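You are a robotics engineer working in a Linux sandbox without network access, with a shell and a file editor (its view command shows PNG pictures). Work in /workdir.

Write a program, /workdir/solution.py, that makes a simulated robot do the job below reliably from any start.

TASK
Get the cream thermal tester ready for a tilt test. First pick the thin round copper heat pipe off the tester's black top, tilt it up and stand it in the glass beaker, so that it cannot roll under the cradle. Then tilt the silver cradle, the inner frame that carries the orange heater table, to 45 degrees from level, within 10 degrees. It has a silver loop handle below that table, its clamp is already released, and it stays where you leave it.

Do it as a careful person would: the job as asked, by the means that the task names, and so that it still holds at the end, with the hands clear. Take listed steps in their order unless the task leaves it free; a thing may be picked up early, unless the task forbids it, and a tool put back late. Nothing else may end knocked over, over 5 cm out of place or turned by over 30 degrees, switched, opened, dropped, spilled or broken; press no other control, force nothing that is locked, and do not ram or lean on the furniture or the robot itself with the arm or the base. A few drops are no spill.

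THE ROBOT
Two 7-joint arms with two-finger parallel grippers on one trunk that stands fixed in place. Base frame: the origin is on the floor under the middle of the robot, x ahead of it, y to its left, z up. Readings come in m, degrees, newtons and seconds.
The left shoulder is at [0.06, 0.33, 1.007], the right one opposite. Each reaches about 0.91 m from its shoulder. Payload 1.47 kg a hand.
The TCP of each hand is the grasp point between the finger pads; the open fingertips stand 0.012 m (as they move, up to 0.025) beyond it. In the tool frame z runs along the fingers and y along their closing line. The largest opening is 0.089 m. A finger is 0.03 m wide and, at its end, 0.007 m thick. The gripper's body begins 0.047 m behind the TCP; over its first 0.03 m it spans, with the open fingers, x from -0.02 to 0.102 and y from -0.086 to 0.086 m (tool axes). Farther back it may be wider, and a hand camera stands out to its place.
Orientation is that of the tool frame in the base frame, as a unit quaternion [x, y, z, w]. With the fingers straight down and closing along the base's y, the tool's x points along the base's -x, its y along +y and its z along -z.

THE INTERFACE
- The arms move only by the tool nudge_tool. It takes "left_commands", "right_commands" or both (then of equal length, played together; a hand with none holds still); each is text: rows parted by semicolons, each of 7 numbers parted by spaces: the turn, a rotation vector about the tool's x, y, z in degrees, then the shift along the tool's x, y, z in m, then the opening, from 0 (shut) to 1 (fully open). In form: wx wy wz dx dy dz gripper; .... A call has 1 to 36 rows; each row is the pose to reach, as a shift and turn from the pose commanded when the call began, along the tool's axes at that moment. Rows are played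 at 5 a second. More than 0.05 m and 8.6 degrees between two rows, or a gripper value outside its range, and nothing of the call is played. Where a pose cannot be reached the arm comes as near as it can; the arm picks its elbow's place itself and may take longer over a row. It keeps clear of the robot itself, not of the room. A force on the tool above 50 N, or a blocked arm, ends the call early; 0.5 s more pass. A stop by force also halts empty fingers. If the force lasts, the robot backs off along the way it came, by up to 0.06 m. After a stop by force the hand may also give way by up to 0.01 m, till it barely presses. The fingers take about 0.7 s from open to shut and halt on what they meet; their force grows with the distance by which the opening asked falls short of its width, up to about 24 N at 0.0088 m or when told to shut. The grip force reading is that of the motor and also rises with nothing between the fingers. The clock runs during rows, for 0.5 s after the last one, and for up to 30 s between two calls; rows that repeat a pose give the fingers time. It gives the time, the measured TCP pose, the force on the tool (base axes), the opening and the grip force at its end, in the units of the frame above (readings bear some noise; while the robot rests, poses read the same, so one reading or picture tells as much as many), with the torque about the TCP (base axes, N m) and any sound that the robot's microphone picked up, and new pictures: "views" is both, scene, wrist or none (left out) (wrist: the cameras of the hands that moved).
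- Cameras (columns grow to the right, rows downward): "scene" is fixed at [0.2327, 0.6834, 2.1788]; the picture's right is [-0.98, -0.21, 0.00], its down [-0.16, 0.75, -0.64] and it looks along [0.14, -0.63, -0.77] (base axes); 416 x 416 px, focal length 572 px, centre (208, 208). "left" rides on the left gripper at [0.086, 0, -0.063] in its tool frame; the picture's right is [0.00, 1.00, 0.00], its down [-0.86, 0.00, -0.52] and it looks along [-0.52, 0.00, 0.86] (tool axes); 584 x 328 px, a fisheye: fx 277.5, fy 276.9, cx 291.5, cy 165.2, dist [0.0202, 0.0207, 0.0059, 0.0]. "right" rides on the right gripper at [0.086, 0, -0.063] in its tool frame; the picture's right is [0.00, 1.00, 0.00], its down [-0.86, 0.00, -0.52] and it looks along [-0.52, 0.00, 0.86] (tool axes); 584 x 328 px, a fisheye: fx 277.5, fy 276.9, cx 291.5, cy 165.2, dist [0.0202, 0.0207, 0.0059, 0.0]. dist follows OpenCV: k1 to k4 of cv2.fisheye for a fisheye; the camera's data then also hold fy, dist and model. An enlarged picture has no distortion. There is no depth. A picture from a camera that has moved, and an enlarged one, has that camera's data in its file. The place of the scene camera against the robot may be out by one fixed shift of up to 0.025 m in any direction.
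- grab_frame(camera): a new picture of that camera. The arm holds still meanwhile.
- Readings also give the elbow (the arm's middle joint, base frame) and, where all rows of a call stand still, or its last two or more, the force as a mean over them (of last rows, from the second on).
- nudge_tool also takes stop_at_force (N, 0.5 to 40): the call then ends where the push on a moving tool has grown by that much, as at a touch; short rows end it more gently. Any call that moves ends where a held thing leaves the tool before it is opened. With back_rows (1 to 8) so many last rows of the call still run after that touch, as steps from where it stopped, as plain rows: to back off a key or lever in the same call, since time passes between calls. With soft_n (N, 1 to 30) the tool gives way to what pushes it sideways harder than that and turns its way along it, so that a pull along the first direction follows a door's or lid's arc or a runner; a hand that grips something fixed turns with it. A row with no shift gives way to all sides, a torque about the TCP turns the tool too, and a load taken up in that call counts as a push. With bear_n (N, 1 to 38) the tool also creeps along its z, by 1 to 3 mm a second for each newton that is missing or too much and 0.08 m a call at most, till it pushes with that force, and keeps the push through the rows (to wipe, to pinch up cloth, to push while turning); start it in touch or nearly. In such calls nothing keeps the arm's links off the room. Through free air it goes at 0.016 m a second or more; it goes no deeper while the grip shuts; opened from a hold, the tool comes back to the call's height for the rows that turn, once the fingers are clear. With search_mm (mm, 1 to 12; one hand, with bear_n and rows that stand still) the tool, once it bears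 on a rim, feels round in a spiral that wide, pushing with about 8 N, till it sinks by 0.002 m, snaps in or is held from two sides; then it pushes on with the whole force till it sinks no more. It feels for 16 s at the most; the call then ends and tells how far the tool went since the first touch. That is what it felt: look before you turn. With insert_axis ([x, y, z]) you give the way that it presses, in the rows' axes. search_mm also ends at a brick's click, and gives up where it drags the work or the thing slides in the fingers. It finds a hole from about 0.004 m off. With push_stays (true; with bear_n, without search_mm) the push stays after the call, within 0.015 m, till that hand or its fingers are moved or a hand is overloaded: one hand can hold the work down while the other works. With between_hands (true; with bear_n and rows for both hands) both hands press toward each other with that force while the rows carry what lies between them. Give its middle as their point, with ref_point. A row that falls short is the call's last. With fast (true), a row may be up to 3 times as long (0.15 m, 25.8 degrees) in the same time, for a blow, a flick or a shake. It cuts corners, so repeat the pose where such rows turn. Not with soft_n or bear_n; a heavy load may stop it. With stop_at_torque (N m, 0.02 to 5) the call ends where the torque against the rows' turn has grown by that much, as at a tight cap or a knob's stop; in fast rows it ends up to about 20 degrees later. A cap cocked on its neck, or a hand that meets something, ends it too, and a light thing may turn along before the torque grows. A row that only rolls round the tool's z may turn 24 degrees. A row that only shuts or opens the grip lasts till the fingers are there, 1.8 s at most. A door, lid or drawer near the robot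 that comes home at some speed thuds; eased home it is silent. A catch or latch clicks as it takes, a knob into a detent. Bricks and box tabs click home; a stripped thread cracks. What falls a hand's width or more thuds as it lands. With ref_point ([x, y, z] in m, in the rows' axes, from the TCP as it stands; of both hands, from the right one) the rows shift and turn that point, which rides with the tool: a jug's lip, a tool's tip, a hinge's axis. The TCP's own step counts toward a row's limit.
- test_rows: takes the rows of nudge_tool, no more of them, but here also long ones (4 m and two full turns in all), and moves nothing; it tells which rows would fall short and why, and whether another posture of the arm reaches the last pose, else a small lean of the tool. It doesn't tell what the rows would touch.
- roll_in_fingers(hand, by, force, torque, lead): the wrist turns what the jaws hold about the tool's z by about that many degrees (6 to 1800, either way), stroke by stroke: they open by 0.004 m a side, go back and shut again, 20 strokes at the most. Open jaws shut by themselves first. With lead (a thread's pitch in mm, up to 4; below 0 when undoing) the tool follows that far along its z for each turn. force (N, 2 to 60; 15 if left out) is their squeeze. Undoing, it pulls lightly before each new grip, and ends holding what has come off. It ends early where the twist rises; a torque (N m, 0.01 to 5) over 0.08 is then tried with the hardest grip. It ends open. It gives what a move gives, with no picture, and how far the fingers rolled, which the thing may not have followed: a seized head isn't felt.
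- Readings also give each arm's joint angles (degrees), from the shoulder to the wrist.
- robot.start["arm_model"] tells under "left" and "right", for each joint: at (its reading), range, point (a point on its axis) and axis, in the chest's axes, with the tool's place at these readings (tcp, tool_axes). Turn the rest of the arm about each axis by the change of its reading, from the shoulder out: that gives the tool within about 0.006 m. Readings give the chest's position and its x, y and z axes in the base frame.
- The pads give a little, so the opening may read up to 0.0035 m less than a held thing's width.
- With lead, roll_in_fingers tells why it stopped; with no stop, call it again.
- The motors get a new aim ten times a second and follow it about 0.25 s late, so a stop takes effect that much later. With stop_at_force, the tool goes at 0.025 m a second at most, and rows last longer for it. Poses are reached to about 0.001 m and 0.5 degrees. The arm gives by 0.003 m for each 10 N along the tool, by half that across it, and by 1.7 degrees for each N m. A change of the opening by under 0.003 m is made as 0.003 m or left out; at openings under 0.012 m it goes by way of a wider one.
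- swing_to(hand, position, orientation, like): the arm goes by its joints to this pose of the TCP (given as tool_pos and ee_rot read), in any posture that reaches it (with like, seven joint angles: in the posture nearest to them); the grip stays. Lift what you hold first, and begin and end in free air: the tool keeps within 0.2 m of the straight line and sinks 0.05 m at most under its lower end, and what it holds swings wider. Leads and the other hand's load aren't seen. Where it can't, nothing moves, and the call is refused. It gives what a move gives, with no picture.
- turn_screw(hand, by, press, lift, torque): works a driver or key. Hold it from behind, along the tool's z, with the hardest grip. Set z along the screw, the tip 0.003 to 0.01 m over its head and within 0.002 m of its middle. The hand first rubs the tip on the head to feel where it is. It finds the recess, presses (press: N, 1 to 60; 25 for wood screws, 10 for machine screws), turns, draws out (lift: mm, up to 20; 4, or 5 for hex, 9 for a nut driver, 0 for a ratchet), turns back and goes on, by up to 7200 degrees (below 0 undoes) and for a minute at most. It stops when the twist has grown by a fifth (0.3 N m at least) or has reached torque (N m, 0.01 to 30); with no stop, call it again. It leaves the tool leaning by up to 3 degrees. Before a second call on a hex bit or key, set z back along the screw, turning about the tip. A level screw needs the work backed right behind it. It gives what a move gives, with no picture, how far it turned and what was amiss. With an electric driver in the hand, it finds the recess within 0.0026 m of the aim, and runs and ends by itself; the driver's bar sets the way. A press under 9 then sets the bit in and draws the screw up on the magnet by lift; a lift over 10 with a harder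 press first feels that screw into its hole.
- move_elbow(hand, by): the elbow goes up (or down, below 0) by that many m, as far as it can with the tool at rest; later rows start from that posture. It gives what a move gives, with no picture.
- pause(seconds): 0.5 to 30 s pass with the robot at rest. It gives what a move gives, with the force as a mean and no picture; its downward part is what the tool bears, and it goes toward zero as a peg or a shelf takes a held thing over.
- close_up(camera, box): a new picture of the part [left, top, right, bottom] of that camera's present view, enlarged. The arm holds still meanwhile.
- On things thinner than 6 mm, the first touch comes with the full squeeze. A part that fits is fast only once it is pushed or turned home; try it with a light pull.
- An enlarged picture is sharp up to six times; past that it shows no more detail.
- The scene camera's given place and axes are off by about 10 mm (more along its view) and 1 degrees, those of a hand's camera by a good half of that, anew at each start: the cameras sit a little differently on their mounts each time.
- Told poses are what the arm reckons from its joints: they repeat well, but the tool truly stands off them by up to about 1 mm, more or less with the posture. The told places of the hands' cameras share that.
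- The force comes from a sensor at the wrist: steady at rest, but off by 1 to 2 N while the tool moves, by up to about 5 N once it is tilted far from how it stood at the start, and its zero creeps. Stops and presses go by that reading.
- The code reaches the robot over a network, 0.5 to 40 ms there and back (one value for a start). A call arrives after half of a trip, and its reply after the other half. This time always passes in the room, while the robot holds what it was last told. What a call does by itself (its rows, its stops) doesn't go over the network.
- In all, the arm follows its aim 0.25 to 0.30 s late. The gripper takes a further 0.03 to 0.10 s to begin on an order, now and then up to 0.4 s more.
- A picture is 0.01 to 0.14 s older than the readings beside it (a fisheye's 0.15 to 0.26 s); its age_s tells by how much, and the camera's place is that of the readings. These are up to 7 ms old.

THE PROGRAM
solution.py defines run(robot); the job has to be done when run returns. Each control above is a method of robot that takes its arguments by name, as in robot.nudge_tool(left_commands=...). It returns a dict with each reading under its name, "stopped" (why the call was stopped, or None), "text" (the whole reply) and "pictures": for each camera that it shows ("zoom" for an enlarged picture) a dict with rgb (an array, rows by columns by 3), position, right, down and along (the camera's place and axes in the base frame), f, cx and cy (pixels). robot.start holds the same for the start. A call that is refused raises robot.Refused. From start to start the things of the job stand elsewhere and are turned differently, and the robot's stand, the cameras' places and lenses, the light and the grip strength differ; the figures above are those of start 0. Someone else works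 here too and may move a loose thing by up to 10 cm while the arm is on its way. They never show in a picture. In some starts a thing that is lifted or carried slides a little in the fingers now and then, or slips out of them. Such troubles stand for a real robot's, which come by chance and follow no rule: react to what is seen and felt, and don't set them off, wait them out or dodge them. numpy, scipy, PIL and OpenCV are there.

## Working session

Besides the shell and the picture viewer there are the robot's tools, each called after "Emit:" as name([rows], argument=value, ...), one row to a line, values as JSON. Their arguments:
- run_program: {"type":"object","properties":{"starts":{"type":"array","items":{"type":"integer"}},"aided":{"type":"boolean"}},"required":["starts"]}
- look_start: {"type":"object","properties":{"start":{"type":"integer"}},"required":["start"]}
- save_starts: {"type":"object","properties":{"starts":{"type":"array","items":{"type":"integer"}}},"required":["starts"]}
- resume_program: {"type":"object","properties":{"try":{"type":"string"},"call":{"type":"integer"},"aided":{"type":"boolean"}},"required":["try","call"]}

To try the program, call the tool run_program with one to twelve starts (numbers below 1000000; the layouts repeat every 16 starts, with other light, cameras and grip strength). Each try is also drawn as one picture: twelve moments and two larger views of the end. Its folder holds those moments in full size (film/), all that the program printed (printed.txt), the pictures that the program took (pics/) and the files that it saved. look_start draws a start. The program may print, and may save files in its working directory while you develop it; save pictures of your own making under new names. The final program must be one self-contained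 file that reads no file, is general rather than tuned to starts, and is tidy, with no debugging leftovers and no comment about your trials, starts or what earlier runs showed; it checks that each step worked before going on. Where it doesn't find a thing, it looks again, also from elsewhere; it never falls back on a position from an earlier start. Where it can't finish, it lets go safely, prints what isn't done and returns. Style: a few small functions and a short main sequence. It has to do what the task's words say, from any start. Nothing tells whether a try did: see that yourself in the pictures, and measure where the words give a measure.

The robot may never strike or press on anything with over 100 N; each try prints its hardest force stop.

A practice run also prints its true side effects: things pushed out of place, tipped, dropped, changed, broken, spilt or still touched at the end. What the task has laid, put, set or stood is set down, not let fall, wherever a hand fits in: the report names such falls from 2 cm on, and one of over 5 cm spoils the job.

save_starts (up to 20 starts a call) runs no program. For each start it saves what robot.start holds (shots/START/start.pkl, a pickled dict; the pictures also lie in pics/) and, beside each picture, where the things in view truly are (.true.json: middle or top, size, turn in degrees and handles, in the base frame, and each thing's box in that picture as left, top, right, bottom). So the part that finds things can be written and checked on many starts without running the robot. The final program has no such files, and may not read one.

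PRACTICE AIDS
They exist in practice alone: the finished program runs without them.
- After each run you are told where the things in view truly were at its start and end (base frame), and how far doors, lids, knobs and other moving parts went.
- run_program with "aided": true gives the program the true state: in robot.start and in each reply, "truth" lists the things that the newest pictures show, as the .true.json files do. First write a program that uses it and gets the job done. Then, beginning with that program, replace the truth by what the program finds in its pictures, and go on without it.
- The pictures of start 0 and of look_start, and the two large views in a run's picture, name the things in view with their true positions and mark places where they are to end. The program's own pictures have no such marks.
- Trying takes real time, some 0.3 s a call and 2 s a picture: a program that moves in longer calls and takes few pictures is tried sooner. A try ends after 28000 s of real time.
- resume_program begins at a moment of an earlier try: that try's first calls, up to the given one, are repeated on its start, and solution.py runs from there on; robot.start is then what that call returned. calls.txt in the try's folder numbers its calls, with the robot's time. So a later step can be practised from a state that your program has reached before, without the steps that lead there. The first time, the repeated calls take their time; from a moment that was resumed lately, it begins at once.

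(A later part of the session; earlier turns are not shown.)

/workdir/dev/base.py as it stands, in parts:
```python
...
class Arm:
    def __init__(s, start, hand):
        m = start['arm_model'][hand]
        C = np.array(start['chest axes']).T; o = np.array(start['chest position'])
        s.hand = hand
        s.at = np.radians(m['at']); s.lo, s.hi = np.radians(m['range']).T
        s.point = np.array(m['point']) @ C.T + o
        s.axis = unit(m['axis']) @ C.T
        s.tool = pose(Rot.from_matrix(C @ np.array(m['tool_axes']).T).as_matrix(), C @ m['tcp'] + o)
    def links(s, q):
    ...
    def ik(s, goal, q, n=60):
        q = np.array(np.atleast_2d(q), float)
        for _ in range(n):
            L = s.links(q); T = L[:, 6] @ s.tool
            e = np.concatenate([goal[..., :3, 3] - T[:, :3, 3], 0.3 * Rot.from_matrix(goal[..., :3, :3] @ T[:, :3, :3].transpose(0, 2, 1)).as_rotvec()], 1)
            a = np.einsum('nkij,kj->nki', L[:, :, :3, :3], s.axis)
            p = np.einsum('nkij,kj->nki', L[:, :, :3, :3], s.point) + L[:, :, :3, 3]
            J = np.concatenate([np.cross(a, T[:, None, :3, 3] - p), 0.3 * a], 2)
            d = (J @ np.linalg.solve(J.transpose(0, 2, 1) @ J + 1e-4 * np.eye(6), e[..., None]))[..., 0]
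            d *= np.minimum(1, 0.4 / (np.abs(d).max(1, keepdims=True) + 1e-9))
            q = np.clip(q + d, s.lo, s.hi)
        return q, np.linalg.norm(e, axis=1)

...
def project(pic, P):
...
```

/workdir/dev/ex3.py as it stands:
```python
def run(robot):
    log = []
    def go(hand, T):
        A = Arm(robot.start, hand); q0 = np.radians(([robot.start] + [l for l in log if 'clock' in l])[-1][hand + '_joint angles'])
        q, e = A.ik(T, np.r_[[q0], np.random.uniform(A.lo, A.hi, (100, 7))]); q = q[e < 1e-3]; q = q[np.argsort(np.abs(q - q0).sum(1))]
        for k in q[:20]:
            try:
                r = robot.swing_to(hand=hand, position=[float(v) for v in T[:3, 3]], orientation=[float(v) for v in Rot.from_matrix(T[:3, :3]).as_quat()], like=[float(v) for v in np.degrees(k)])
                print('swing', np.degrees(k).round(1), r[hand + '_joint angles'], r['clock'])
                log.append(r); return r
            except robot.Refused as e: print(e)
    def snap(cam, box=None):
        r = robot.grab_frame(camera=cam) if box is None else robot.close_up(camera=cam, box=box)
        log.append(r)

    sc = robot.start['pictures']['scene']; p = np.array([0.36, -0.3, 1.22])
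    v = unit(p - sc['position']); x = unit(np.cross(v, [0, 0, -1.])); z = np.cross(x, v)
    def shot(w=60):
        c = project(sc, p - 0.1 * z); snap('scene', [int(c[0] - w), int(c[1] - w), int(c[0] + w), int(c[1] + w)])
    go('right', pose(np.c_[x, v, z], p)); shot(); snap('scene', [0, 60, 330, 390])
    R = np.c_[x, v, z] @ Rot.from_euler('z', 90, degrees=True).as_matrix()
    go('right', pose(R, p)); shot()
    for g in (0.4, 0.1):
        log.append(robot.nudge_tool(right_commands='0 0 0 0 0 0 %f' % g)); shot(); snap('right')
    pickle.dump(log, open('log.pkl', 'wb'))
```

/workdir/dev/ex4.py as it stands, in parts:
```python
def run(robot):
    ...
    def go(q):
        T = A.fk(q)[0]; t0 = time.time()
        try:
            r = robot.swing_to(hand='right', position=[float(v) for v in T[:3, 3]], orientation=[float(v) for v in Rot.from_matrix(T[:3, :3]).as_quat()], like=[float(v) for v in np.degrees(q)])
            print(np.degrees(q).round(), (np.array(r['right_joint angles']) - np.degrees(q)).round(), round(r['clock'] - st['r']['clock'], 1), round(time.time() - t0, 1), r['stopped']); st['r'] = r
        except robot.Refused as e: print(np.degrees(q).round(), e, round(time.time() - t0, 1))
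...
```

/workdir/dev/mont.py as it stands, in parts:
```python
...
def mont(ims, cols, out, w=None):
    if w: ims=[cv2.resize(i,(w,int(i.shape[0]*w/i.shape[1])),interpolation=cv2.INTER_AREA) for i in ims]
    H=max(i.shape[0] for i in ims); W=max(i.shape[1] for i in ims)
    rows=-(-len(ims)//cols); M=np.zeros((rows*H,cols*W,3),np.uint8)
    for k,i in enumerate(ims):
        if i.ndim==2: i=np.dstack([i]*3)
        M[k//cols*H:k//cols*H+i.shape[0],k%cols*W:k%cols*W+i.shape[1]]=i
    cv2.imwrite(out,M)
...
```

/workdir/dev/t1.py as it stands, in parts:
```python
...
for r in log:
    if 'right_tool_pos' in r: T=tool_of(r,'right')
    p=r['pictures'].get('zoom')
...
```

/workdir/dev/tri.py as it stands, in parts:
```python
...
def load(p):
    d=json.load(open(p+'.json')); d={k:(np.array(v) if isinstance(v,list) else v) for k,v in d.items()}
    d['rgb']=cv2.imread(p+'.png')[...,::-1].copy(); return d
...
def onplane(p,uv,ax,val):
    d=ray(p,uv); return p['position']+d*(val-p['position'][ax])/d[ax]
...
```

```bash
cd /workdir/dev; cat > t2.py <<'EOF'
from base import *; from mont import mont; from tri import tri,onplane
S={s:pickle.load(open(f'../shots/{s}/start.pkl','rb')) for s in range(16)}
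def chain(a,b,r,n): return np.c_[np.linspace(a,b,n),np.full(n,r)]
HAND=np.array([[0,0,0.012,0.016],[0,0,-0.02,0.022],[0,0.045,-0.055,0.025],[0,-0.045,-0.055,0.025],[0,0,-0.07,0.03],[0,0.025,-0.1,0.035],[0,-0.025,-0.1,0.035],[0,0.015,-0.14,0.04],[0,-0.015,-0.14,0.04],[0,0,-0.18,0.047],[0.095,0,-0.08,0.024],[0.06,0,-0.105,0.015],[-0.043,0,-0.1,0.028]])
def model(A):
    p,a=A.point,A.axis; f0=p[4]+a[4]*((p[3]-p[4])@a[4]); z=A.tool[:3,2]; w=p[6]-z*((p[6]-p[5])@z)
    parts=[(0,chain(p[0]-[0,0,0.1],p[0],0.08,2)),(2,chain(p[0],p[2],0.065,5)),(3,chain(p[3],f0,0.07,2)),(4,chain(f0,p[4],0.06,6)),(5,chain(p[5],w,0.052,3)),(6,np.c_[HAND[:,:3]@A.tool[:3,:3].T+A.tool[:3,3],HAND[:,3]])]
    return parts
ims=[]
for s in (3,7,8,12,15,4):
    d=S[s]; pic=d['pictures']['scene']; im=cv2.resize(pic['rgb'][...,::-1],None,fx=1.3,fy=1.3,interpolation=cv2.INTER_CUBIC)
    for h in ('left','right'):
        A=Arm(d,h)
        for k,sp in model(A):
            for c in sp:
                u=project(pic,c[:3])*1.3; r=c[3]*pic['f']*1.3/((c[:3]-pic['position'])@pic['along'])
                cv2.circle(im,tuple(int(x) for x in u),int(r),(0,0,255) if k%2 else (255,0,0),1)
    ims.append(im)
mont(ims,3,'../v/m.png')
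sc=lambda s:S[s]['pictures']['scene']
print('mast top',tri([(sc(8),(92,118)),(sc(4),(42,20)),(sc(13),(35,38))]))
print('mast foot',tri([(sc(8),(118,392)),(sc(7),(133,250))]))
for s,uvs in {4:[(12,345),(115,385),(192,195)],7:[(22,325),(95,385),(248,208)],1:[(243,181),(328,170)]}.items():
    print(s,[onplane(sc(s),uv,2,0.74).round(2) for uv in uvs])
EOF
python3 t2.py
```

```text
mast top (array([-0.07118167, -0.00995537,  1.55617398]), [2.2, 22.2, 21.5])
mast foot (array([-0.0932652 ,  0.01798929,  0.71588486]), [8.8, 8.8])
4 [array([-0.17, -0.44,  0.74]), array([ 0.19, -0.47,  0.74]), array([0.13, 0.46, 0.74])]
7 [array([-0.13, -0.44,  0.74]), array([ 0.19, -0.46,  0.74]), array([0.17, 0.47, 0.74])]
1 [array([ 0.16, -0.51,  0.74]), array([-0.08, -0.5 ,  0.74])]
```

View /workdir/v/m.png

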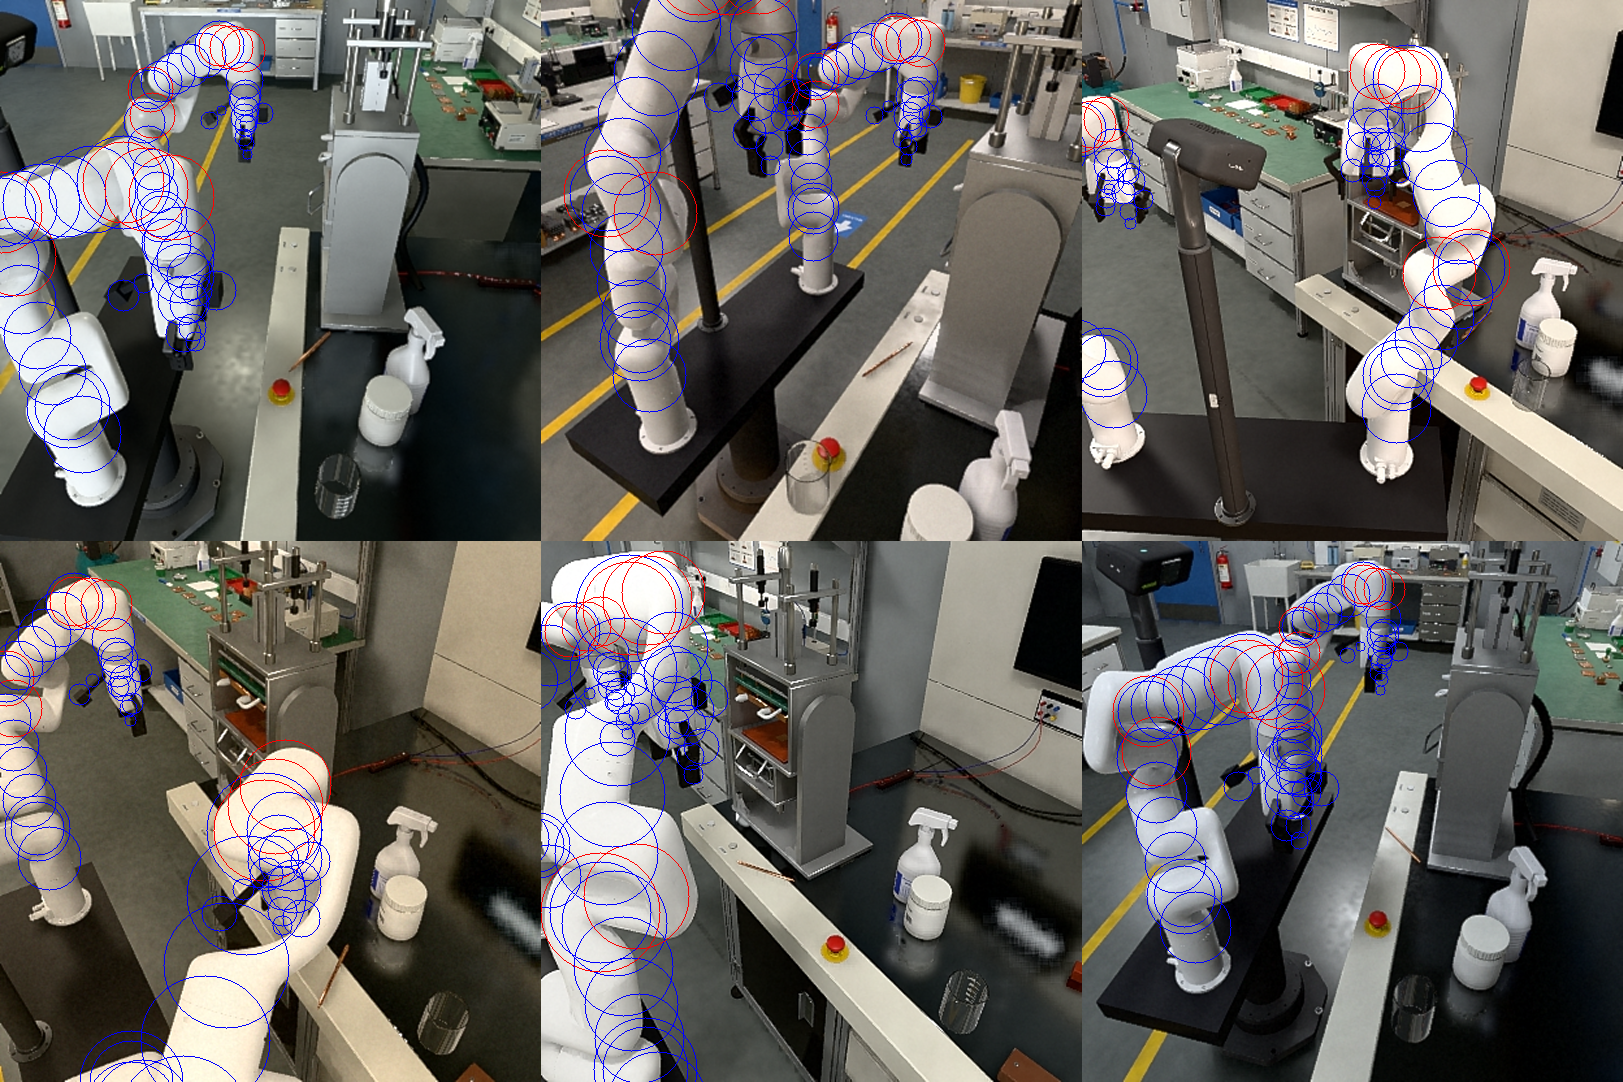

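```bash
cd /workdir/dev; cat > p1_geom.py <<'EOF'
"""Stand the heat pipe in the beaker, then tilt the tester's cradle to 45 degrees."""
import cv2
import numpy as np
from scipy import ndimage
from scipy.optimize import minimize
from scipy.sparse.csgraph import dijkstra
from scipy.spatial.distance import cdist
from scipy.spatial.transform import Rotation

RNG = np.random.default_rng(0)
X, Y, Z = np.eye(3)

# The tester's frame: origin on its top under the cradle's middle, x to its back, y along the tilt axis.
TOP_HEIGHT = 0.911
PIVOT = np.array([0, 0, 0.369])
HANDLE = np.array([-0.123, 0.005, 0.227])
STOP_BUTTON = np.array([-0.162, -0.405, 0.024])
TESTER_BOXES = [((-0.23, -0.95, -0.9), (0.6, 0.24, 0)),            # cabinet
                ((-0.085, -0.2, 0), (0.13, 0.2, 0.016)),           # base plate
                ((-0.075, -0.168, 0), (0.075, 0.22, 0.45)),        # uprights and clamp
                ((-0.18, -0.425, 0), (-0.144, -0.385, 0.03)),      # emergency stop
                ((-0.25, -1.5, -0.9), (0.6, -0.93, 0.4))]          # chiller
CRADLE_BOXES = [((-0.085, -0.14, 0.25), (0.085, 0.14, 0.68)),      # frame and ram
                ((-0.12, -0.09, 0.36), (-0.085, 0.08, 0.41)),      # hoses
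                ((-0.087, -0.075, 0.14), (0.085, 0.12, 0.25)),     # lower frame
                ((-0.02, 0, 0.03), (0.02, 0.05, 0.14))]            # lifting screw
HANDLE_BOX = ((-0.13, -0.055, 0.218), (-0.085, 0.062, 0.265))
PIPE_LENGTH, PIPE_RADIUS = 0.16, 0.004
BEAKER_RADIUS, BEAKER_HEIGHT = 0.0355, 0.095

# The robot: its stand as boxes in the base frame, a hand as balls (x, y, z, radius) in the tool frame.
STAND_BOXES = [((-0.16, -0.5, 0), (0.19, 0.5, 0.74)), ((-0.125, -0.04, 0.7), (-0.045, 0.04, 1.55)),
               ((-0.14, -0.14, 1.5), (0.01, 0.14, 1.62))]
HAND_BALLS = [(0, 0.017, 0, 0.017), (0, -0.017, 0, 0.017), (0, 0.017, -0.028, 0.02), (0, -0.017, -0.028, 0.02),
              (0, 0.048, -0.058, 0.022), (0, -0.048, -0.058, 0.022), (0, 0.02, -0.072, 0.03),
              (0, -0.02, -0.072, 0.03), (0, 0.022, -0.105, 0.036), (0, -0.022, -0.105, 0.036),
              (0, 0.013, -0.14, 0.04), (0, -0.013, -0.14, 0.04), (0, 0, -0.178, 0.05),
              (0.095, 0, -0.08, 0.024), (0.062, 0, -0.105, 0.016), (-0.042, 0, -0.1, 0.028)]
FINGER_REACH = 0.025
OPEN = 0.4


class Failed(Exception):
    """A step could not be done."""


# ---------------------------------------------------------------- geometry

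def unit(v):
    return v / np.linalg.norm(v, axis=-1, keepdims=True)


def frame(x, z, origin):
    """The pose at origin with this z axis, and its x axis as near to x as that allows."""
    z = unit(np.asarray(z, float))
    y = unit(np.cross(z, x))
    return np.vstack([np.c_[np.cross(y, z), y, z, origin], [0, 0, 0, 1]])


def shift(v):
    return frame(X, Z, v)


def turn(axis, degrees, about=(0, 0, 0)):
    r = Rotation.from_rotvec(np.radians(degrees) * axis).as_matrix()
    return frame(r[:, 0], r[:, 2], about - r @ about)


def apply(pose, points):
    return np.asarray(points) @ pose[:3, :3].T + pose[:3, 3]


def heading(degrees):
    a = np.radians(degrees)
    return np.stack([np.cos(a), np.sin(a), 0 * a], -1)


HAND_CAMERA = frame(Y, (-0.517, 0, 0.856), (0.086, 0, -0.063))


EOF
cat > p2_motion.py <<'EOF'
# ---------------------------------------------------------------- arms and obstacles

class Arm:
    """One arm's kinematics, with its body as balls. Joint angles are in radians, one posture a row."""

    def __init__(self, start, side):
        model = start["arm_model"][side]
        chest = frame(start["chest axes"][0], start["chest axes"][2], start["chest position"])
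        self.side, self.grip = side, OPEN
        self.zero = np.radians(model["at"])
        self.low, self.high = np.radians(model["range"]).T + [[0.06], [-0.06]]
        self.points = p = apply(chest, model["point"])
        self.axes = a = unit(np.array(model["axis"])) @ chest[:3, :3].T
        self.rest = chest @ frame(model["tool_axes"][0], model["tool_axes"][2], model["tcp"])
        self.twists = np.zeros((7, 4, 4))
        self.twists[:, :3, :3] = np.cross(np.eye(3), a[:, None])
        self.twists[:, :3, 3] = np.cross(p, a)
        upper = unit(p[2] - p[0])
        root = p[4] + a[4] * ((p[3] - p[4]) @ a[4])
        fore = unit(p[4] - root)
        links = [(0, p[0] - 0.2 * Z, p[0], 0.065, 3), (2, p[0] + 0.1 * upper, p[2], 0.06, 4),
                 (1, p[0] + 0.075 * a[1], p[0] + 0.075 * a[1] + 0.12 * upper, 0.06, 2),
                 (3, p[3], root + 0.1 * fore, 0.06, 2),
                 (3, p[3] - 0.075 * a[3], root + 0.07 * fore - 0.06 * a[3], 0.055, 2),
                 (4, root + 0.15 * fore, p[4] - 0.13 * fore, 0.05, 2),
                 (4, p[4] - 0.12 * fore - 0.05 * a[5], p[4] - 0.07 * a[5], 0.048, 3),
                 (5, p[4], p[6] - 0.06 * self.rest[:3, 2], 0.052, 3)]
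        self.body = np.array([(k, *c, r) for k, u, v, r, n in links for c in np.linspace(u, v, n)])
        self.carry([])
        self.read(start)

    def read(self, reply):
        self.q = np.radians(reply[self.side + "_joint angles"])
        r = Rotation.from_quat(reply[self.side + "_ee_rot"]).as_matrix()
        self.tool = frame(r[:, 0], r[:, 2], reply[self.side + "_tool_pos"])
        self.opening = reply[self.side + "_opening"]

    def carry(self, balls):
        """Count these balls, given in the tool frame, as part of the hand."""
        hand = np.array(HAND_BALLS + list(balls))
        balls = np.r_[self.body, np.c_[np.full(len(hand), 6), apply(self.rest, hand[:, :3]), hand[:, 3]]]
        self.link, self.centres, self.radii = balls[:, 0].astype(int), balls[:, 1:4], balls[:, 4]

    def links(self, q):
        d = (np.atleast_2d(q) - self.zero)[..., None, None]
        poses = np.eye(4) + np.sin(d) * self.twists + (1 - np.cos(d)) * (self.twists @ self.twists)
        for k in range(1, 7):
            poses[:, k] = poses[:, k - 1] @ poses[:, k]
        return poses

    def tools(self, q):
        return self.links(q)[:, 6] @ self.rest

    def balls(self, q):
        poses = self.links(q)[:, self.link]
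        return np.einsum("nkij,kj->nki", poses[..., :3, :3], self.centres) + poses[..., :3, 3]

    def solve(self, goals, q, rounds):
        """The postures near q that reach the goals, and which of them do."""
        for _ in range(rounds):
            poses = self.links(q)
            tool = poses[:, 6] @ self.rest
            spin = Rotation.from_matrix(goals[:, :3, :3] @ tool[:, :3, :3].transpose(0, 2, 1)).as_rotvec()
            error = np.c_[goals[:, :3, 3] - tool[:, :3, 3], 0.3 * spin]
            axes = np.einsum("nkij,kj->nki", poses[..., :3, :3], self.axes)
            points = np.einsum("nkij,kj->nki", poses[..., :3, :3], self.points) + poses[..., :3, 3]
            jac = np.concatenate([np.cross(axes, tool[:, None, :3, 3] - points), 0.3 * axes], 2)
            step = (jac @ np.linalg.solve(jac.transpose(0, 2, 1) @ jac + 2e-4 * np.eye(6), error[..., None]))[..., 0]
            q = np.clip(q + step / np.maximum(1, 2 * np.abs(step).max(1, keepdims=True)), self.low, self.high)
        return q, np.linalg.norm(error, axis=1) < 5e-4


def box_gap(points, pose, boxes):
    """Distance from each point to the nearest of the boxes, which are given in that frame."""
    low, high = np.array(boxes).transpose(1, 0, 2)
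    local = apply(np.linalg.inv(pose), points)[..., None, :]
    return np.linalg.norm(local - np.clip(local, low, high), axis=-1).min(-1)


class Cell:
    """The robot, what is known of the things around it, and moves that keep clear of them."""

    def __init__(self, robot):
        self.robot = robot
        self.arms = [Arm(robot.start, side) for side in ("left", "right")]
        self.tester = self.beaker = self.pipe = None
        self.clutter = np.zeros((0, 4))
        self.tilt, self.avoid_handle = 0.0, True

    def other(self, arm):
        return self.arms[arm is self.arms[0]]

    def cradle(self, tilt):
        return self.tester @ turn(Y, tilt, PIVOT)

    def fixed_gap(self, points, tilt=0.0):
        """Distance from points to the stand, the tester and the loose things beside the beaker."""
        gap = box_gap(points, np.eye(4), STAND_BOXES)
        if self.tester is not None:
            cradle = CRADLE_BOXES + [HANDLE_BOX] * self.avoid_handle
            gap = np.minimum.reduce([gap, box_gap(points, self.tester, TESTER_BOXES),
                                     box_gap(points, self.cradle(self.tilt + tilt), cradle)])
        return np.minimum(gap, column_gap(points, self.clutter))

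    def gaps(self, arm, q, tilt=0.0):
        """For each posture, the room around each ball of the arm that can move."""
        balls, other = arm.balls(q), self.other(arm)
        gap = self.fixed_gap(balls, tilt)
        if self.beaker is not None:
            own = len(arm.body) + len(HAND_BALLS) if self.entering else None
            column = [(*self.beaker[:2], BEAKER_RADIUS, self.beaker[2])]
            gap[:, :own] = np.minimum(gap[:, :own], column_gap(balls[:, :own], column))
        apart = cdist(balls.reshape(-1, 3), other.balls(other.q)[0]) - other.radii - 0.02
        gap = np.minimum(gap, apart.min(1).reshape(gap.shape))
        near, far = arm.link <= 2, arm.link >= 5
        folded = np.linalg.norm(balls[:, far, None] - balls[:, None, near], axis=-1) - arm.radii[near]
        gap[:, far] = np.minimum(gap[:, far], folded.min(2))
        return (gap - arm.radii)[:, arm.link > 1]

    entering = False

    def options(self, arm, routes, costs=0, tilts=None):
        """Ways to follow one of the routes (rows of tool poses), best first, as (cost, route, first posture)."""
        routes = np.asarray(routes)
        index = np.repeat(np.arange(len(routes)), max(4, 900 // len(routes)))
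        seeds = RNG.uniform(arm.low, arm.high, (len(index), 7))
        seeds = arm.q + (seeds - arm.q) * RNG.uniform(0, 1, (len(index), 1))
        q, good = arm.solve(routes[index, 0], seeds, 30)
        index, q, first = index[good], q[good], q[good]
        cost = (costs + np.zeros(len(routes)))[index] + 0.25 * np.linalg.norm(q - arm.q, axis=1)
        for k in range(routes.shape[1]):
            if len(index) == 0:
                return []
            last = q
            q, good = arm.solve(routes[index, k], q, 8)
            gaps = self.gaps(arm, q, tilts[k] if tilts else 0.0)
            slack = np.minimum(q - arm.low, arm.high - q)
            cost = cost + (1500 * (np.maximum(0.05 - gaps, 0) ** 2).sum(1) + np.abs(q - last).max(1)
                           + 8 * (np.maximum(0.45 - slack, 0) ** 2).sum(1)) / routes.shape[1]
            good &= (gaps.min(1) > (0.004 if k else 0.015)) & (np.abs(q - last).max(1) < 1.0)
            index, q, first, cost = index[good], q[good], first[good], cost[good]
        return [(cost[k], routes[index[k]], first[k]) for k in np.argsort(cost)]

    def find_way(self, arm, goal):
        """Postures that lead from the arm's present one to the goal, by a lazily checked road map."""
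        margin = min(0.03, self.gaps(arm, [arm.q, goal]).min() - 0.003)
        nodes = arm.q + (goal - arm.q) * RNG.uniform(-0.1, 1.1, (500, 1))
        nodes = np.clip(nodes + RNG.normal(size=(500, 7)) * RNG.uniform(0.1, 0.9, (500, 1)), arm.low, arm.high)
        nodes = np.r_[[arm.q, goal], nodes[self.gaps(arm, nodes).min(1) > 0.04][:200]]
        graph = cdist(nodes, nodes) + 0.1
        for _ in range(400):
            before = dijkstra(graph, indices=1, return_predecessors=True)[1]
            if before[0] < 0:
                break
            path = [0]
            while path[-1] != 1:
                path.append(before[path[-1]])
            blocked = [(a, b) for a, b in zip(path, path[1:]) if self.gaps(
                arm, np.linspace(nodes[a], nodes[b], 3 + int(graph[a, b] / 0.06))).min() < margin]
            if not blocked:
                return np.concatenate([np.linspace(nodes[a], nodes[b], 2 + int(graph[a, b] / 0.9))[1:]
                                       for a, b in zip(path, path[1:])])
            for a, b in blocked:
                graph[a, b] = graph[b, a] = 0
        return None

    def call(self, name, **arguments):
        reply = getattr(self.robot, name)(**arguments)
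        for arm in self.arms:
            arm.read(reply)
        return reply

    def swing(self, arm, way):
        """Follow the postures; True if the arm got through."""
        for q, tool in zip(way, arm.tools(way)):
            try:
                reply = self.call("swing_to", hand=arm.side, position=tool[:3, 3].tolist(), like=np.degrees(q).tolist(),
                                  orientation=Rotation.from_matrix(tool[:3, :3]).as_quat().tolist())
            except self.robot.Refused:
                return False
            if reply["stopped"]:
                return False
        return True

    def approach(self, arm, routes, costs=0, tilts=None):
        """Bring the arm to the beginning of the best of the routes, and return that route."""
        for attempt in range(8):
            for _, route, q in self.options(arm, routes, costs, tilts)[attempt:attempt + 1]:
                way = self.find_way(arm, q)
                if way is not None and self.swing(arm, way):
                    return route
        raise Failed("the %s arm finds no clear way" % arm.side)

    def move(self, arm, poses, step=0.02, **limits):
        """Take the tool through the poses along straight lines; returns why it stopped, or None."""
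        path, last = [], arm.tool
        for pose in poses:
            spin = Rotation.from_matrix(last[:3, :3].T @ pose[:3, :3]).as_rotvec()
            way = pose[:3, 3] - last[:3, 3]
            count = 1 + int(max(np.linalg.norm(way) / step, np.linalg.norm(spin) / 0.1))
            path += [shift(way * k / count) @ last @ turn(spin, np.degrees(k / count)) for k in range(1, count + 1)]
            last = pose
        for k in range(0, len(path), 36):
            rows = [np.r_[Rotation.from_matrix(p[:3, :3]).as_rotvec(degrees=True), p[:3, 3], arm.grip]
                    for p in np.linalg.inv(arm.tool) @ path[k:k + 36]]
            text = ";".join(" ".join("%.5f" % v for v in row) for row in rows)
            stopped = self.call("nudge_tool", **{arm.side + "_commands": text}, **limits)["stopped"]
            if stopped:
                return stopped
        return None

    def set_grip(self, arm, grip):
        arm.grip = grip
        self.call("nudge_tool", **{arm.side + "_commands": ";".join(["0 0 0 0 0 0 %.3f" % grip] * 3)})


def column_gap(points, columns):
    """Distance from each point to the nearest upright cylinder (x, y, radius, top)."""
    columns = np.reshape(columns, (-1, 4))
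    aside = np.linalg.norm(points[..., None, :2] - columns[:, :2], axis=-1) - columns[:, 2]
    above = points[..., None, 2] - columns[:, 3]
    return np.hypot(np.maximum(aside, 0), np.maximum(above, 0)).min(-1, initial=1.0)


EOF
cat > p4_task.py <<'EOF'
# ---------------------------------------------------------------- the steps

def park(cell, arm):
    """Take an idle arm out to its own side."""
    side = np.sign(arm.points[0, 1])
    poses = [[frame(heading(180 + side * a), -Z, arm.points[0] + 0.38 * heading(side * a) + height * Z)]
             for a in (50, 70, 90, 110) for height in (0.2, 0.3)]
    cell.approach(arm, poses, np.repeat([0.6, 0.2, 0, 0.2], 2))


def view(cell, arm, target, distances, elevations=(90, 75, 60), azimuths=range(0, 360, 45)):
    """Aim the arm's camera at the target from a place with a clear line of sight."""
    poses, costs = [], []
    for rank, distance in enumerate(distances):
        for elevation in elevations:
            for azimuth in azimuths:
                eye = target + distance * (np.sin(np.radians(elevation)) * Z
                                           + np.cos(np.radians(elevation)) * heading(azimuth))
                sight = cell.fixed_gap(np.linspace(target + 0.03 * Z, eye, 12)[2:]).min()
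                for roll in (0, 90, 180, 270):
                    camera = frame(heading(azimuth + 90 + roll), target - eye, eye) @ turn(X, -8)
                    poses.append([camera @ np.linalg.inv(HAND_CAMERA)])
                    costs.append(0.5 * rank + abs(elevation - elevations[0]) / 25 + 60 * max(0.05 - sight, 0))
    cell.approach(arm, poses, np.array(costs))


def grasp_routes(pipe):
    """Ways to take the pipe near one end: from above it, down to it, and up again with it."""
    routes, costs = [], []
    for near, far in (pipe, pipe[::-1]):
        along = unit(far - near)
        for stub in (0.03, 0.022, 0.038):
            for lean in (0, 8, -8):
                for camera_side in (-1, 1):
                    tips = near + stub * along - PIPE_RADIUS * Z
                    grasp = frame(camera_side * along, -Z, tips) @ turn(Y, lean) @ shift(-(FINGER_REACH + 0.003) * Z)
                    routes.append([shift(h * Z) @ grasp for h in (0.13, 0.065, 0)])
                    costs.append(0.8 * (camera_side > 0) + abs(lean) / 8 + 40 * abs(stub - 0.03))
    return np.array(routes), np.array(costs)


def insert_routes(beaker, held):
    """Ways to lower the held pipe (its top and tip in the tool frame) into the beaker, leaning as it will rest."""
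    routes, costs = [], []
    in_hand = frame(Z, held[1] - held[0], held[1])
    for azimuth in range(0, 360, 15):
        for lean in (18, 10):
            down = -np.cos(np.radians(lean)) * Z - np.sin(np.radians(lean)) * heading(azimuth)
            middle = beaker - BEAKER_HEIGHT / 2 * Z
            pipe = frame(heading(azimuth), down, middle + down * (BEAKER_HEIGHT / 2 - 0.004) / -down[2])
            routes.append([shift(-back * down) @ pipe @ np.linalg.inv(in_hand) for back in (0.13, 0.065, 0)]
                          + [pipe @ np.linalg.inv(in_hand) @ shift(-0.06 * Z)])
            costs.append((18 - lean) / 16)
    return np.array(routes), np.array(costs)


HANDLE_TILTS = [0, 0, 15, 30, 45, 45]


def handle_routes(cell):
    """Ways to take the handle's bar between the pads, swing it up with the cradle and back off."""
    routes, costs = [], []
    for yaw in (0, 15, -15, 30, -30):
        for pitch in (0, -15, 15):
            for roll in (1, -1):
                grasp = shift(HANDLE) @ turn(Y, pitch) @ turn(Z, yaw) @ frame(roll * Y, X, (-0.006, 0, 0))
                backs = (0.07, 0, 0, 0, 0, 0.07)
                routes.append([cell.cradle(cell.tilt + t) @ grasp @ shift(-b * Z) for t, b in zip(HANDLE_TILTS, backs)])
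                costs.append(abs(yaw) / 40 + abs(pitch) / 40)
    return np.array(routes), np.array(costs)
EOF
cat > off.py <<'EOF'
import json,pickle,time,sys
exec(open('/workdir/dev/p1_geom.py').read()+open('/workdir/dev/p2_motion.py').read()+open('/workdir/dev/p4_task.py').read())
np.set_printoptions(suppress=True,linewidth=200,precision=3)
def truth(s):
    T={}
    for c in ['scene','left','right']:
        for t in json.load(open(f'/workdir/shots/{s%16}/pics/000_{c}.true.json'))['things']: T.setdefault(t['name'],t)
    return parse(T)
def parse(T):
    c=T['tester tilting cradle']; ax=unit(np.array(c['axis']))
    tester=frame(np.cross(ax,Z),Z,[c['pivot'][0],c['pivot'][1],TOP_HEIGHT])
    p=T['round heat pipe']; pipe=np.array(p['centre'])+np.outer([-0.08,0.08],heading(p['yaw']))
    b=np.array(T['glass beaker']['centre'])+0.0475*Z
    cl=np.array([[*apply(tester,[0.043,-0.465,0])[:2],0.045,1.026],[*apply(tester,[0.093,-0.395,0])[:2],0.055,1.16]])
    return tester,pipe,b,cl
class Fake:
    class Refused(Exception): pass
    def __init__(s,n): s.start=pickle.load(open(f'/workdir/shots/{n}/start.pkl','rb')); s.state=dict(s.start); s.n=0
    def swing_to(s,hand,position,orientation,like):
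        s.state.update({hand+'_joint angles':like,hand+'_tool_pos':position,hand+'_ee_rot':orientation}); s.n+=1; return s.state
def track(cell,arm,poses,tilts=None):
    g=[]
    for k,p in enumerate(poses):
        q,ok=arm.solve(p[None],arm.q[None],20); 
        cell.call('swing_to',hand=arm.side,position=p[:3,3],orientation=Rotation.from_matrix(p[:3,:3]).as_quat(),like=np.degrees(q[0])); cell.robot.n-=1
        g.append(round(1000*np.sort(cell.gaps(arm,q,tilts[k] if tilts else 0)[0])[[0,4]][1]))
    return g
if __name__=='__main__':
  for s in [int(a) for a in sys.argv[1:]] or range(16):
    t0=time.time(); cell=Cell(Fake(s)); cell.tester,pipe,cell.beaker,cell.clutter=truth(s); L,R=cell.arms; F=cell.robot
    out=[s,'g0',[round(cell.gaps(a,a.q).min()*1000) for a in cell.arms]]
    def n(): k=F.n; F.n=0; return k
    try:
        park(cell,L); out+=['park',n()]
        for y in(-0.25,-0.55): view(cell,R,apply(cell.tester,[-0.05,y,0]),(0.4,0.33)); out+=[n()]
        ro,co=grasp_routes(pipe); r=cell.approach(R,ro,co); held=apply(np.linalg.inv(r[-1]),pipe); held=held[np.argsort(np.abs(held[:,0]))]
        out+=['grasp',n(),held[1].round(3),track(cell,R,r)]; R.carry([(*c,0.008) for c in np.linspace(*held,9)]); track(cell,R,r[:1])
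        cell.entering=True
        ro,co=insert_routes(cell.beaker,held); r=cell.approach(R,ro,co); out+=['ins',n(),r[0][:3,2].round(2),track(cell,R,r)]; R.carry([]); cell.entering=False
        park(cell,R); out+=['park',n()]
        cell.avoid_handle=False; ro,co=handle_routes(cell); o=[cell.options(a,ro,co,HANDLE_TILTS) for a in cell.arms]; c=[x[0][0] if x else 99 for x in o]
        a=cell.arms[int(np.argmin(c))]; r=cell.approach(a,ro,co,HANDLE_TILTS); out+=['handle',np.round(c,1),n(),(cell.tester[:3,:3].T@r[0][:3,2]).round(2),track(cell,a,r,HANDLE_TILTS)]
    except Failed as e: out+=[e]
    print(*out,'t',round(time.time()-t0))
EOF
export OMP_NUM_THREADS=1; python3 off.py
```

```text
0 g0 [111, 89] park 2 3 1 grasp 3 [-0.13   0.     0.024] [104, 85, 51] the right arm finds no clear way t 3
1 g0 [87, 214] park 2 3 2 grasp 2 [-0.137  0.     0.043] [84, 47, 21] the right arm finds no clear way t 3
2 g0 [190, 128] park 2 3 1 the right arm finds no clear way t 2
3 g0 [111, 88] park 2 3 1 grasp 3 [-0.13   0.     0.024] [122, 97, 54] the right arm finds no clear way t 2
4 g0 [133, 88] park 2 3 1 the right arm finds no clear way t 2
5 g0 [133, 88] park 2 3 1 grasp 3 [-0.13   0.     0.024] [119, 87, 37] the right arm finds no clear way t 2
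6 g0 [87, 214] park 2 3 2 grasp 3 [-0.13   0.     0.024] [79, 77, 60] the right arm finds no clear way t 2
7 g0 [150, 139] park 2 2 1 grasp 5 [-0.13   0.     0.024] [59, 59, 49] the right arm finds no clear way t 3
8 g0 [195, 128] park 2 3 1 grasp 3 [-0.137  0.     0.043] [40, 40, 34] the right arm finds no clear way t 2
9 g0 [100, 214] park 3 3 2 grasp 4 [-0.13   0.     0.024] [94, 88, 61] the right arm finds no clear way t 2
10 g0 [41, 214] park 2 3 1 grasp 3 [-0.137 -0.     0.043] [36, 36, 30] the right arm finds no clear way t 3
11 g0 [91, 89] park 3 3 1 grasp 4 [ 0.129 -0.     0.042] [39, 39, 33] the right arm finds no clear way t 2
12 g0 [111, 214] park 2 3 2 grasp 7 [-0.13   0.     0.024] [138, 101, 65] the right arm finds no clear way t 2
13 g0 [95, 89] park 3 3 1 grasp 2 [-0.13   0.     0.024] [49, 49, 37] the right arm finds no clear way t 3
14 g0 [134, 89] park 2 3 1 grasp 3 [-0.13   0.     0.024] [100, 81, 45] the right arm finds no clear way t 2
15 g0 [71, 138] park 4 4 1 the right arm finds no clear way t 2
```

```bash
cd /workdir/dev; python3 - <<'EOF'
s=open('p4_task.py').read()
a=s.index('def grasp_routes'); b=s.index('def insert_routes')
s=s[:a]+'''def grasp_routes(pipe):
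    """Ways to take the pipe near one end with the fingertips: from above it down to it."""
    routes, costs = [], []
    for (near, far), stub, lean, roll, camera_side in product(
            (pipe, pipe[::-1]), (0.03, 0.02), (0, 10, -10, 20, -20), (0, 8, -8), (-1, 1)):
        along = unit(far - near)
        tips = near + stub * along + (0.015 * abs(np.sin(np.radians(lean))) - PIPE_RADIUS) * Z
        grasp = frame(camera_side * along, -Z, tips) @ turn(X, roll) @ turn(Y, lean) @ shift(-FINGER_REACH * Z)
        routes.append([grasp @ shift(-back * Z) for back in (0.12, 0.06, 0.003)])
        costs.append(0.8 * (camera_side > 0) + (lean / 15) ** 2 + abs(roll) / 6 + 40 * (0.03 - stub))
    return np.array(routes), np.array(costs)


'''+s[b:]
open('p4_task.py','w').write(s)
s=open('p1_geom.py').read().replace('import cv2\n','from itertools import product\n\nimport cv2\n'); open('p1_geom.py','w').write(s)
s=open('p2_motion.py').read().replace('max(4, 900 // len(routes))','min(60, 2400 // len(routes))'); open('p2_motion.py','w').write(s)
s=open('off.py').read().replace("R.carry([(*c,0.008) for c in np.linspace(*held,9)])","R.carry([(*c,0.005) for c in np.linspace(*held,11)[:-1]])").replace("out+=['grasp',n(),held[1].round(3),","out+=['grasp',n(),held[1].round(3),round(r[0][2,1],2),"); open('off.py','w').write(s)
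EOF
export OMP_NUM_THREADS=1; python3 off.py
```

```text
0 g0 [111, 89] park 2 3 1 grasp 3 [-0.13   0.     0.024] 0.0 [101, 78, 51] ins 2 [-0.25 -0.92 -0.31] [123, 85, 29, 48] park 3 handle [2.6 2.9] 4 [1. 0. 0.] [95, 78, 78, 78, 78, 127] t 4
1 g0 [87, 214] park 2 3 2 grasp 2 [-0.131  0.     0.077] 0.0 [96, 61, 37] ins 3 [ 0.56 -0.56 -0.62] [167, 107, 45, 80] park 6 handle [2.5 3. ] 6 [1. 0. 0.] [120, 78, 78, 78, 78, 139] t 4
2 g0 [190, 128] park 2 3 1 grasp 5 [-0.138  0.     0.051] 0.14 [66, 64, 34] ins 5 [ 0.91  0.24 -0.34] [43, 52, 45, 66] park 3 handle [2.6 2.4] 6 [1. 0. 0.] [139, 78, 78, 78, 78, 132] t 5
3 g0 [111, 88] park 2 3 1 grasp 3 [-0.13   0.     0.024] 0.0 [115, 97, 54] ins 3 [ 0.25 -0.92 -0.31] [122, 85, 29, 46] park 3 handle [2.6 2.9] 4 [1. 0. 0.] [96, 78, 78, 78, 78, 126] t 4
4 g0 [133, 88] park 2 3 1 grasp 5 [-0.122  0.     0.074] 0.0 [63, 63, 46] ins 5 [ 0.2   0.76 -0.62] [114, 96, 43, 71] park 3 handle [2.5 2.5] 6 [1. 0. 0.] [122, 78, 78, 78, 78, 120] t 4
5 g0 [133, 88] park 2 3 1 grasp 5 [-0.13   0.     0.024] 0.0 [147, 94, 37] ins 2 [-0.25  0.92 -0.31] [98, 91, 29, 62] park 3 handle [2.5 2.4] 5 [1. 0. 0.] [124, 78, 78, 78, 78, 120] t 4
6 g0 [87, 214] park 2 3 2 grasp 3 [-0.13   0.     0.024] 0.0 [79, 77, 60] ins 3 [ 0.82  0.48 -0.31] [136, 90, 29, 62] park 3 handle [2.5 3. ] 6 [1. 0. 0.] [120, 78, 78, 78, 78, 139] t 4
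7 g0 [150, 139] park 2 2 1 grasp 5 [-0.13   0.     0.024] 0.0 [59, 59, 49] ins 5 [ 0.    0.95 -0.31] [147, 85, 29, 62] park 3 handle [2.5 2.4] 5 [1. 0. 0.] [124, 78, 78, 78, 78, 95] t 4
8 g0 [195, 128] park 2 3 1 grasp 4 [-0.128  0.     0.049] 0.14 [68, 64, 39] ins 3 [ 0.76  0.44 -0.47] [110, 90, 39, 73] park 2 handle [2.8 2.4] 6 [1. 0. 0.] [139, 78, 78, 78, 78, 120] t 8
9 g0 [100, 214] park 3 3 2 grasp 4 [-0.13   0.     0.024] 0.0 [94, 88, 61] ins 4 [ 0.92  0.25 -0.31] [50, 53, 29, 53] park 8 handle [2.5 2.6] 6 [1. 0. 0.] [120, 78, 78, 78, 78, 120] t 5
10 g0 [41, 214] park 2 3 2 grasp 2 [-0.122  0.     0.074] 0.0 [72, 56, 37] ins 2 [ 0.39  0.68 -0.62] [124, 107, 45, 82] park 3 handle [2.6 2.5] 6 [1. 0. 0.] [120, 78, 78, 78, 78, 113] t 4
11 g0 [91, 89] park 3 3 1 grasp 5 [ 0.128 -0.     0.049] 0.0 [56, 49, 34] ins 2 [ 0.44 -0.76 -0.47] [104, 91, 38, 73] park 3 handle [2.6 3. ] 6 [1. 0. 0.] [120, 78, 78, 78, 78, 139] t 4
12 g0 [111, 214] park 2 3 2 grasp 7 [-0.13   0.     0.024] 0.0 [129, 107, 65] ins 2 [-0.   -0.95 -0.31] [136, 90, 29, 55] park 4 handle [2.5 2.9] 4 [1. 0. 0.] [101, 78, 78, 78, 78, 124] t 4
13 g0 [95, 89] park 3 3 1 grasp 2 [-0.13   0.     0.024] 0.0 [49, 49, 37] ins 3 [ 0.67 -0.67 -0.31] [143, 85, 29, 45] park 6 handle [3.  2.9] 7 [0.97 0.26 0.  ] [118, 76, 76, 76, 76, 94] t 5
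14 g0 [134, 89] park 2 3 1 grasp 5 [-0.13   0.     0.024] 0.0 [110, 94, 65] ins 3 [ 0.25  0.92 -0.31] [147, 91, 29, 60] park 3 handle [2.5 2.5] 6 [1. 0. 0.] [120, 78, 78, 78, 78, 104] t 4
15 g0 [71, 138] park 4 4 1 grasp 4 [-0.138  0.     0.051] 0.14 [56, 55, 41] ins 4 [ 0.76  0.44 -0.47] [154, 105, 43, 71] park 3 handle [2.7 2.5] 5 [1. 0. 0.] [120, 78, 78, 78, 78, 120] t 4
```

```bash
cd /workdir/dev; cat > aid1.py <<'EOF'


import pickle
np.set_printoptions(suppress=True, linewidth=200, precision=4)
class Spy:
    def __init__(s, robot):
        s.r = robot; s.start = robot.start; s.Refused = robot.Refused; s.T = {t['name']: t for t in robot.start['truth']}; s.log = []; s.last = robot.start; s.tag = ''
    def __getattr__(s, name):
        def f(**k):
            try: r = getattr(s.r, name)(**k)
            except s.r.Refused as e:
                print('  REFUSED', s.tag, name, str(e)[:100]); raise
            if 'clock' in r: s.last = r
            for t in r.get('truth', []):
                o = s.T.get(t['name'])
                if o and 'size' in t and np.linalg.norm(np.subtract(o['centre'], t['centre'])) > 0.004 and not (t['name'] == 'round heat pipe' and s.held):
                    print('  MOVED', s.tag, name, t['name'], o['centre'], '->', t['centre'], o['yaw'], t['yaw'], 'tcp', s.last['right_tool_pos'], s.last['clock'])
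                s.T[t['name']] = t
            if r['stopped']: print('  stop', s.tag, name, r['stopped'][:150])
            for key in r:
                if 'sound' in key or 'heard' in key: print('  ', key, r[key])
            for c, p in r['pictures'].items():
                s.log.append(dict(tag=s.tag, cam=k.get('camera', c), zoom=c == 'zoom', pic=p, truth=dict(s.T), state={a: b for a, b in s.last.items() if a not in ('pictures', 'text', 'truth')}))
            return r
        return f
    held = False

def tpipe(T):
    p = T['round heat pipe']; return np.array(p['centre']) + np.outer([-0.08, 0.08], heading(p['yaw']))
def tbeaker(T): return np.array(T['glass beaker']['centre']) + 0.0475 * Z

def zoom(cell, cam, pic, P, w):
    import sys; sys.path.insert(0, '/workdir/dev'); from base import project
    u = project(pic, P); H, W = pic['rgb'].shape[:2]
    u = np.clip(u, w, [W - w, H - w])
    return cell.robot.close_up(camera=cam, box=[int(u[0] - w), int(u[1] - w), int(u[0] + w), int(u[1] + w)])

def run(robot):
    S = Spy(robot)
    try: job(S)
    except Failed as e: print('FAILED', e)
    finally: pickle.dump(S.log, open('log.pkl', 'wb'))

def job(S):
    cell = Cell(S); L, R = cell.arms; T = S.T
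    c = T['tester tilting cradle']; ax = unit(np.array(c['axis']))
    cell.tester = frame(np.cross(ax, Z), Z, [c['pivot'][0], c['pivot'][1], TOP_HEIGHT])
    cell.clutter = np.array([[*apply(cell.tester, [0.043, -0.465, 0])[:2], 0.045, 1.026], [*apply(cell.tester, [0.093, -0.395, 0])[:2], 0.05, 1.16]])
    cell.beaker = tbeaker(T)
    def snap(a): return S.grab_frame(camera=a.side)['pictures'][a.side]
    def inhand(tag):
        p = T['round heat pipe']; print(tag, 'pipe in tool', apply(np.linalg.inv(R.tool), p['centre']), 'tilt', p['tilt'], 'open', R.opening, S.last['right_gripper_force'], 'F', S.last['right_ft_force'], S.last['right_torque'], S.last['clock'])
    for a in cell.arms: cell.set_grip(a, OPEN)
    S.tag = 'park'; park(cell, L)
    for y in (-0.22, -0.55):
        S.tag = 'survey'; view(cell, R, apply(cell.tester, [-0.05, y, 0]), (0.4, 0.33)); snap(R)
    S.tag = 'beaker'; view(cell, R, tbeaker(T), (0.22, 0.28)); zoom(cell, 'right', snap(R), tbeaker(T), 90)
    for attempt in range(3):
        S.tag = 'pick'; cell.beaker = tbeaker(T); pipe = tpipe(T); route = cell.approach(R, *grasp_routes(pipe)); snap(R)
        if np.abs(tpipe(T) - pipe).max() > 0.003: continue
        g = route[-1]
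        cell.move(R, [shift(0.010 * Z) @ g]); snap(R)
        if np.abs(tpipe(T) - pipe).max() > 0.003: cell.move(R, route[:1]); continue
        st = cell.move(R, [shift(-0.012 * Z) @ g], 0.0012, stop_at_force=4)
        print('touch dz', R.tool[2, 3] - g[2, 3], S.last['right_ft_force'], 'z', g[:3, 2], 'y', g[:3, 1], R.opening)
        cell.move(R, [shift(0.003 * Z) @ R.tool]); cell.set_grip(R, 0); inhand('closed')
        held = apply(np.linalg.inv(R.tool), pipe); held = held[np.argsort(np.abs(held[:, 0]))]; held[:, 1] = 0
        S.held = True; S.tag = 'lift'; cell.move(R, [shift(0.02 * Z) @ R.tool, route[0]], 0.012); snap(R); inhand('lifted')
        if R.opening < 0.003: S.held = False; cell.set_grip(R, OPEN); continue
        R.carry([(*c, 0.005) for c in np.linspace(*held, 11)[:-1]]); cell.entering = True
        S.tag = 'carry'
        for k in range(2):
            cell.beaker = tbeaker(T); route = cell.approach(R, *insert_routes(cell.beaker, held)); snap(R); inhand('above')
            sc = S.grab_frame(camera='scene')['pictures']['scene']; zoom(cell, 'scene', sc, tbeaker(T) + 0.05 * Z, 60)
            if np.abs(tbeaker(T) - cell.beaker).max() < 0.003: break
        if R.opening < 0.003: S.held = False; R.carry([]); cell.entering = False; cell.set_grip(R, OPEN); continue
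        S.tag = 'insert'; down = unit(route[2][:3, 3] - route[0][:3, 3])
        cell.move(R, [shift(-0.015 * down) @ route[2]], 0.012, stop_at_force=5)
        cell.move(R, [shift(0.015 * down) @ route[2]], 0.0015, stop_at_force=3); snap(R); inhand('in')
        print('bottom', (R.tool[:3, 3] - route[2][:3, 3]) @ down)
        cell.set_grip(R, OPEN); R.carry([]); cell.entering = False
        cell.move(R, [R.tool @ shift(-0.06 * Z)]); S.tag = 'placed'; snap(R); print(T['round heat pipe'], T['glass beaker'])
        break
    S.tag = 'check'; cell.beaker = cell.beaker + 0.05 * Z
    view(cell, R, tbeaker(T), (0.25, 0.3), (60, 75, 45)); snap(R)
    S.tag = 'park2'; park(cell, R)
    cell.avoid_handle = False; ro, co = handle_routes(cell)
    a = min(cell.arms, key=lambda a: min([o[0] for o in cell.options(a, ro, co, HANDLE_TILTS)], default=99))
    S.tag = 'handle'; route = cell.approach(a, ro, co, HANDLE_TILTS); snap(a)
    cell.move(a, route[1:2], 0.012, stop_at_force=10); cell.set_grip(a, 0); snap(a); print('handle', a.side, a.opening, S.last[a.side + '_ft_force'])
    g = np.linalg.inv(cell.cradle(0)) @ a.tool
    for t in (15, 30, 45):
        cell.move(a, [cell.cradle(x) @ g for x in np.linspace(t - 13.5, t, 10)]); print(t, a.opening, S.last[a.side + '_ft_force'], S.last[a.side + '_torque'], T['tester tilting cradle']['now'])
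    cell.set_grip(a, OPEN); cell.move(a, [a.tool @ shift(-0.08 * Z)]); S.tag = 'tilted'; snap(a)
EOF
cat p1_geom.py p2_motion.py p4_task.py aid1.py > ../solution.py
```

```text
(no output)
```

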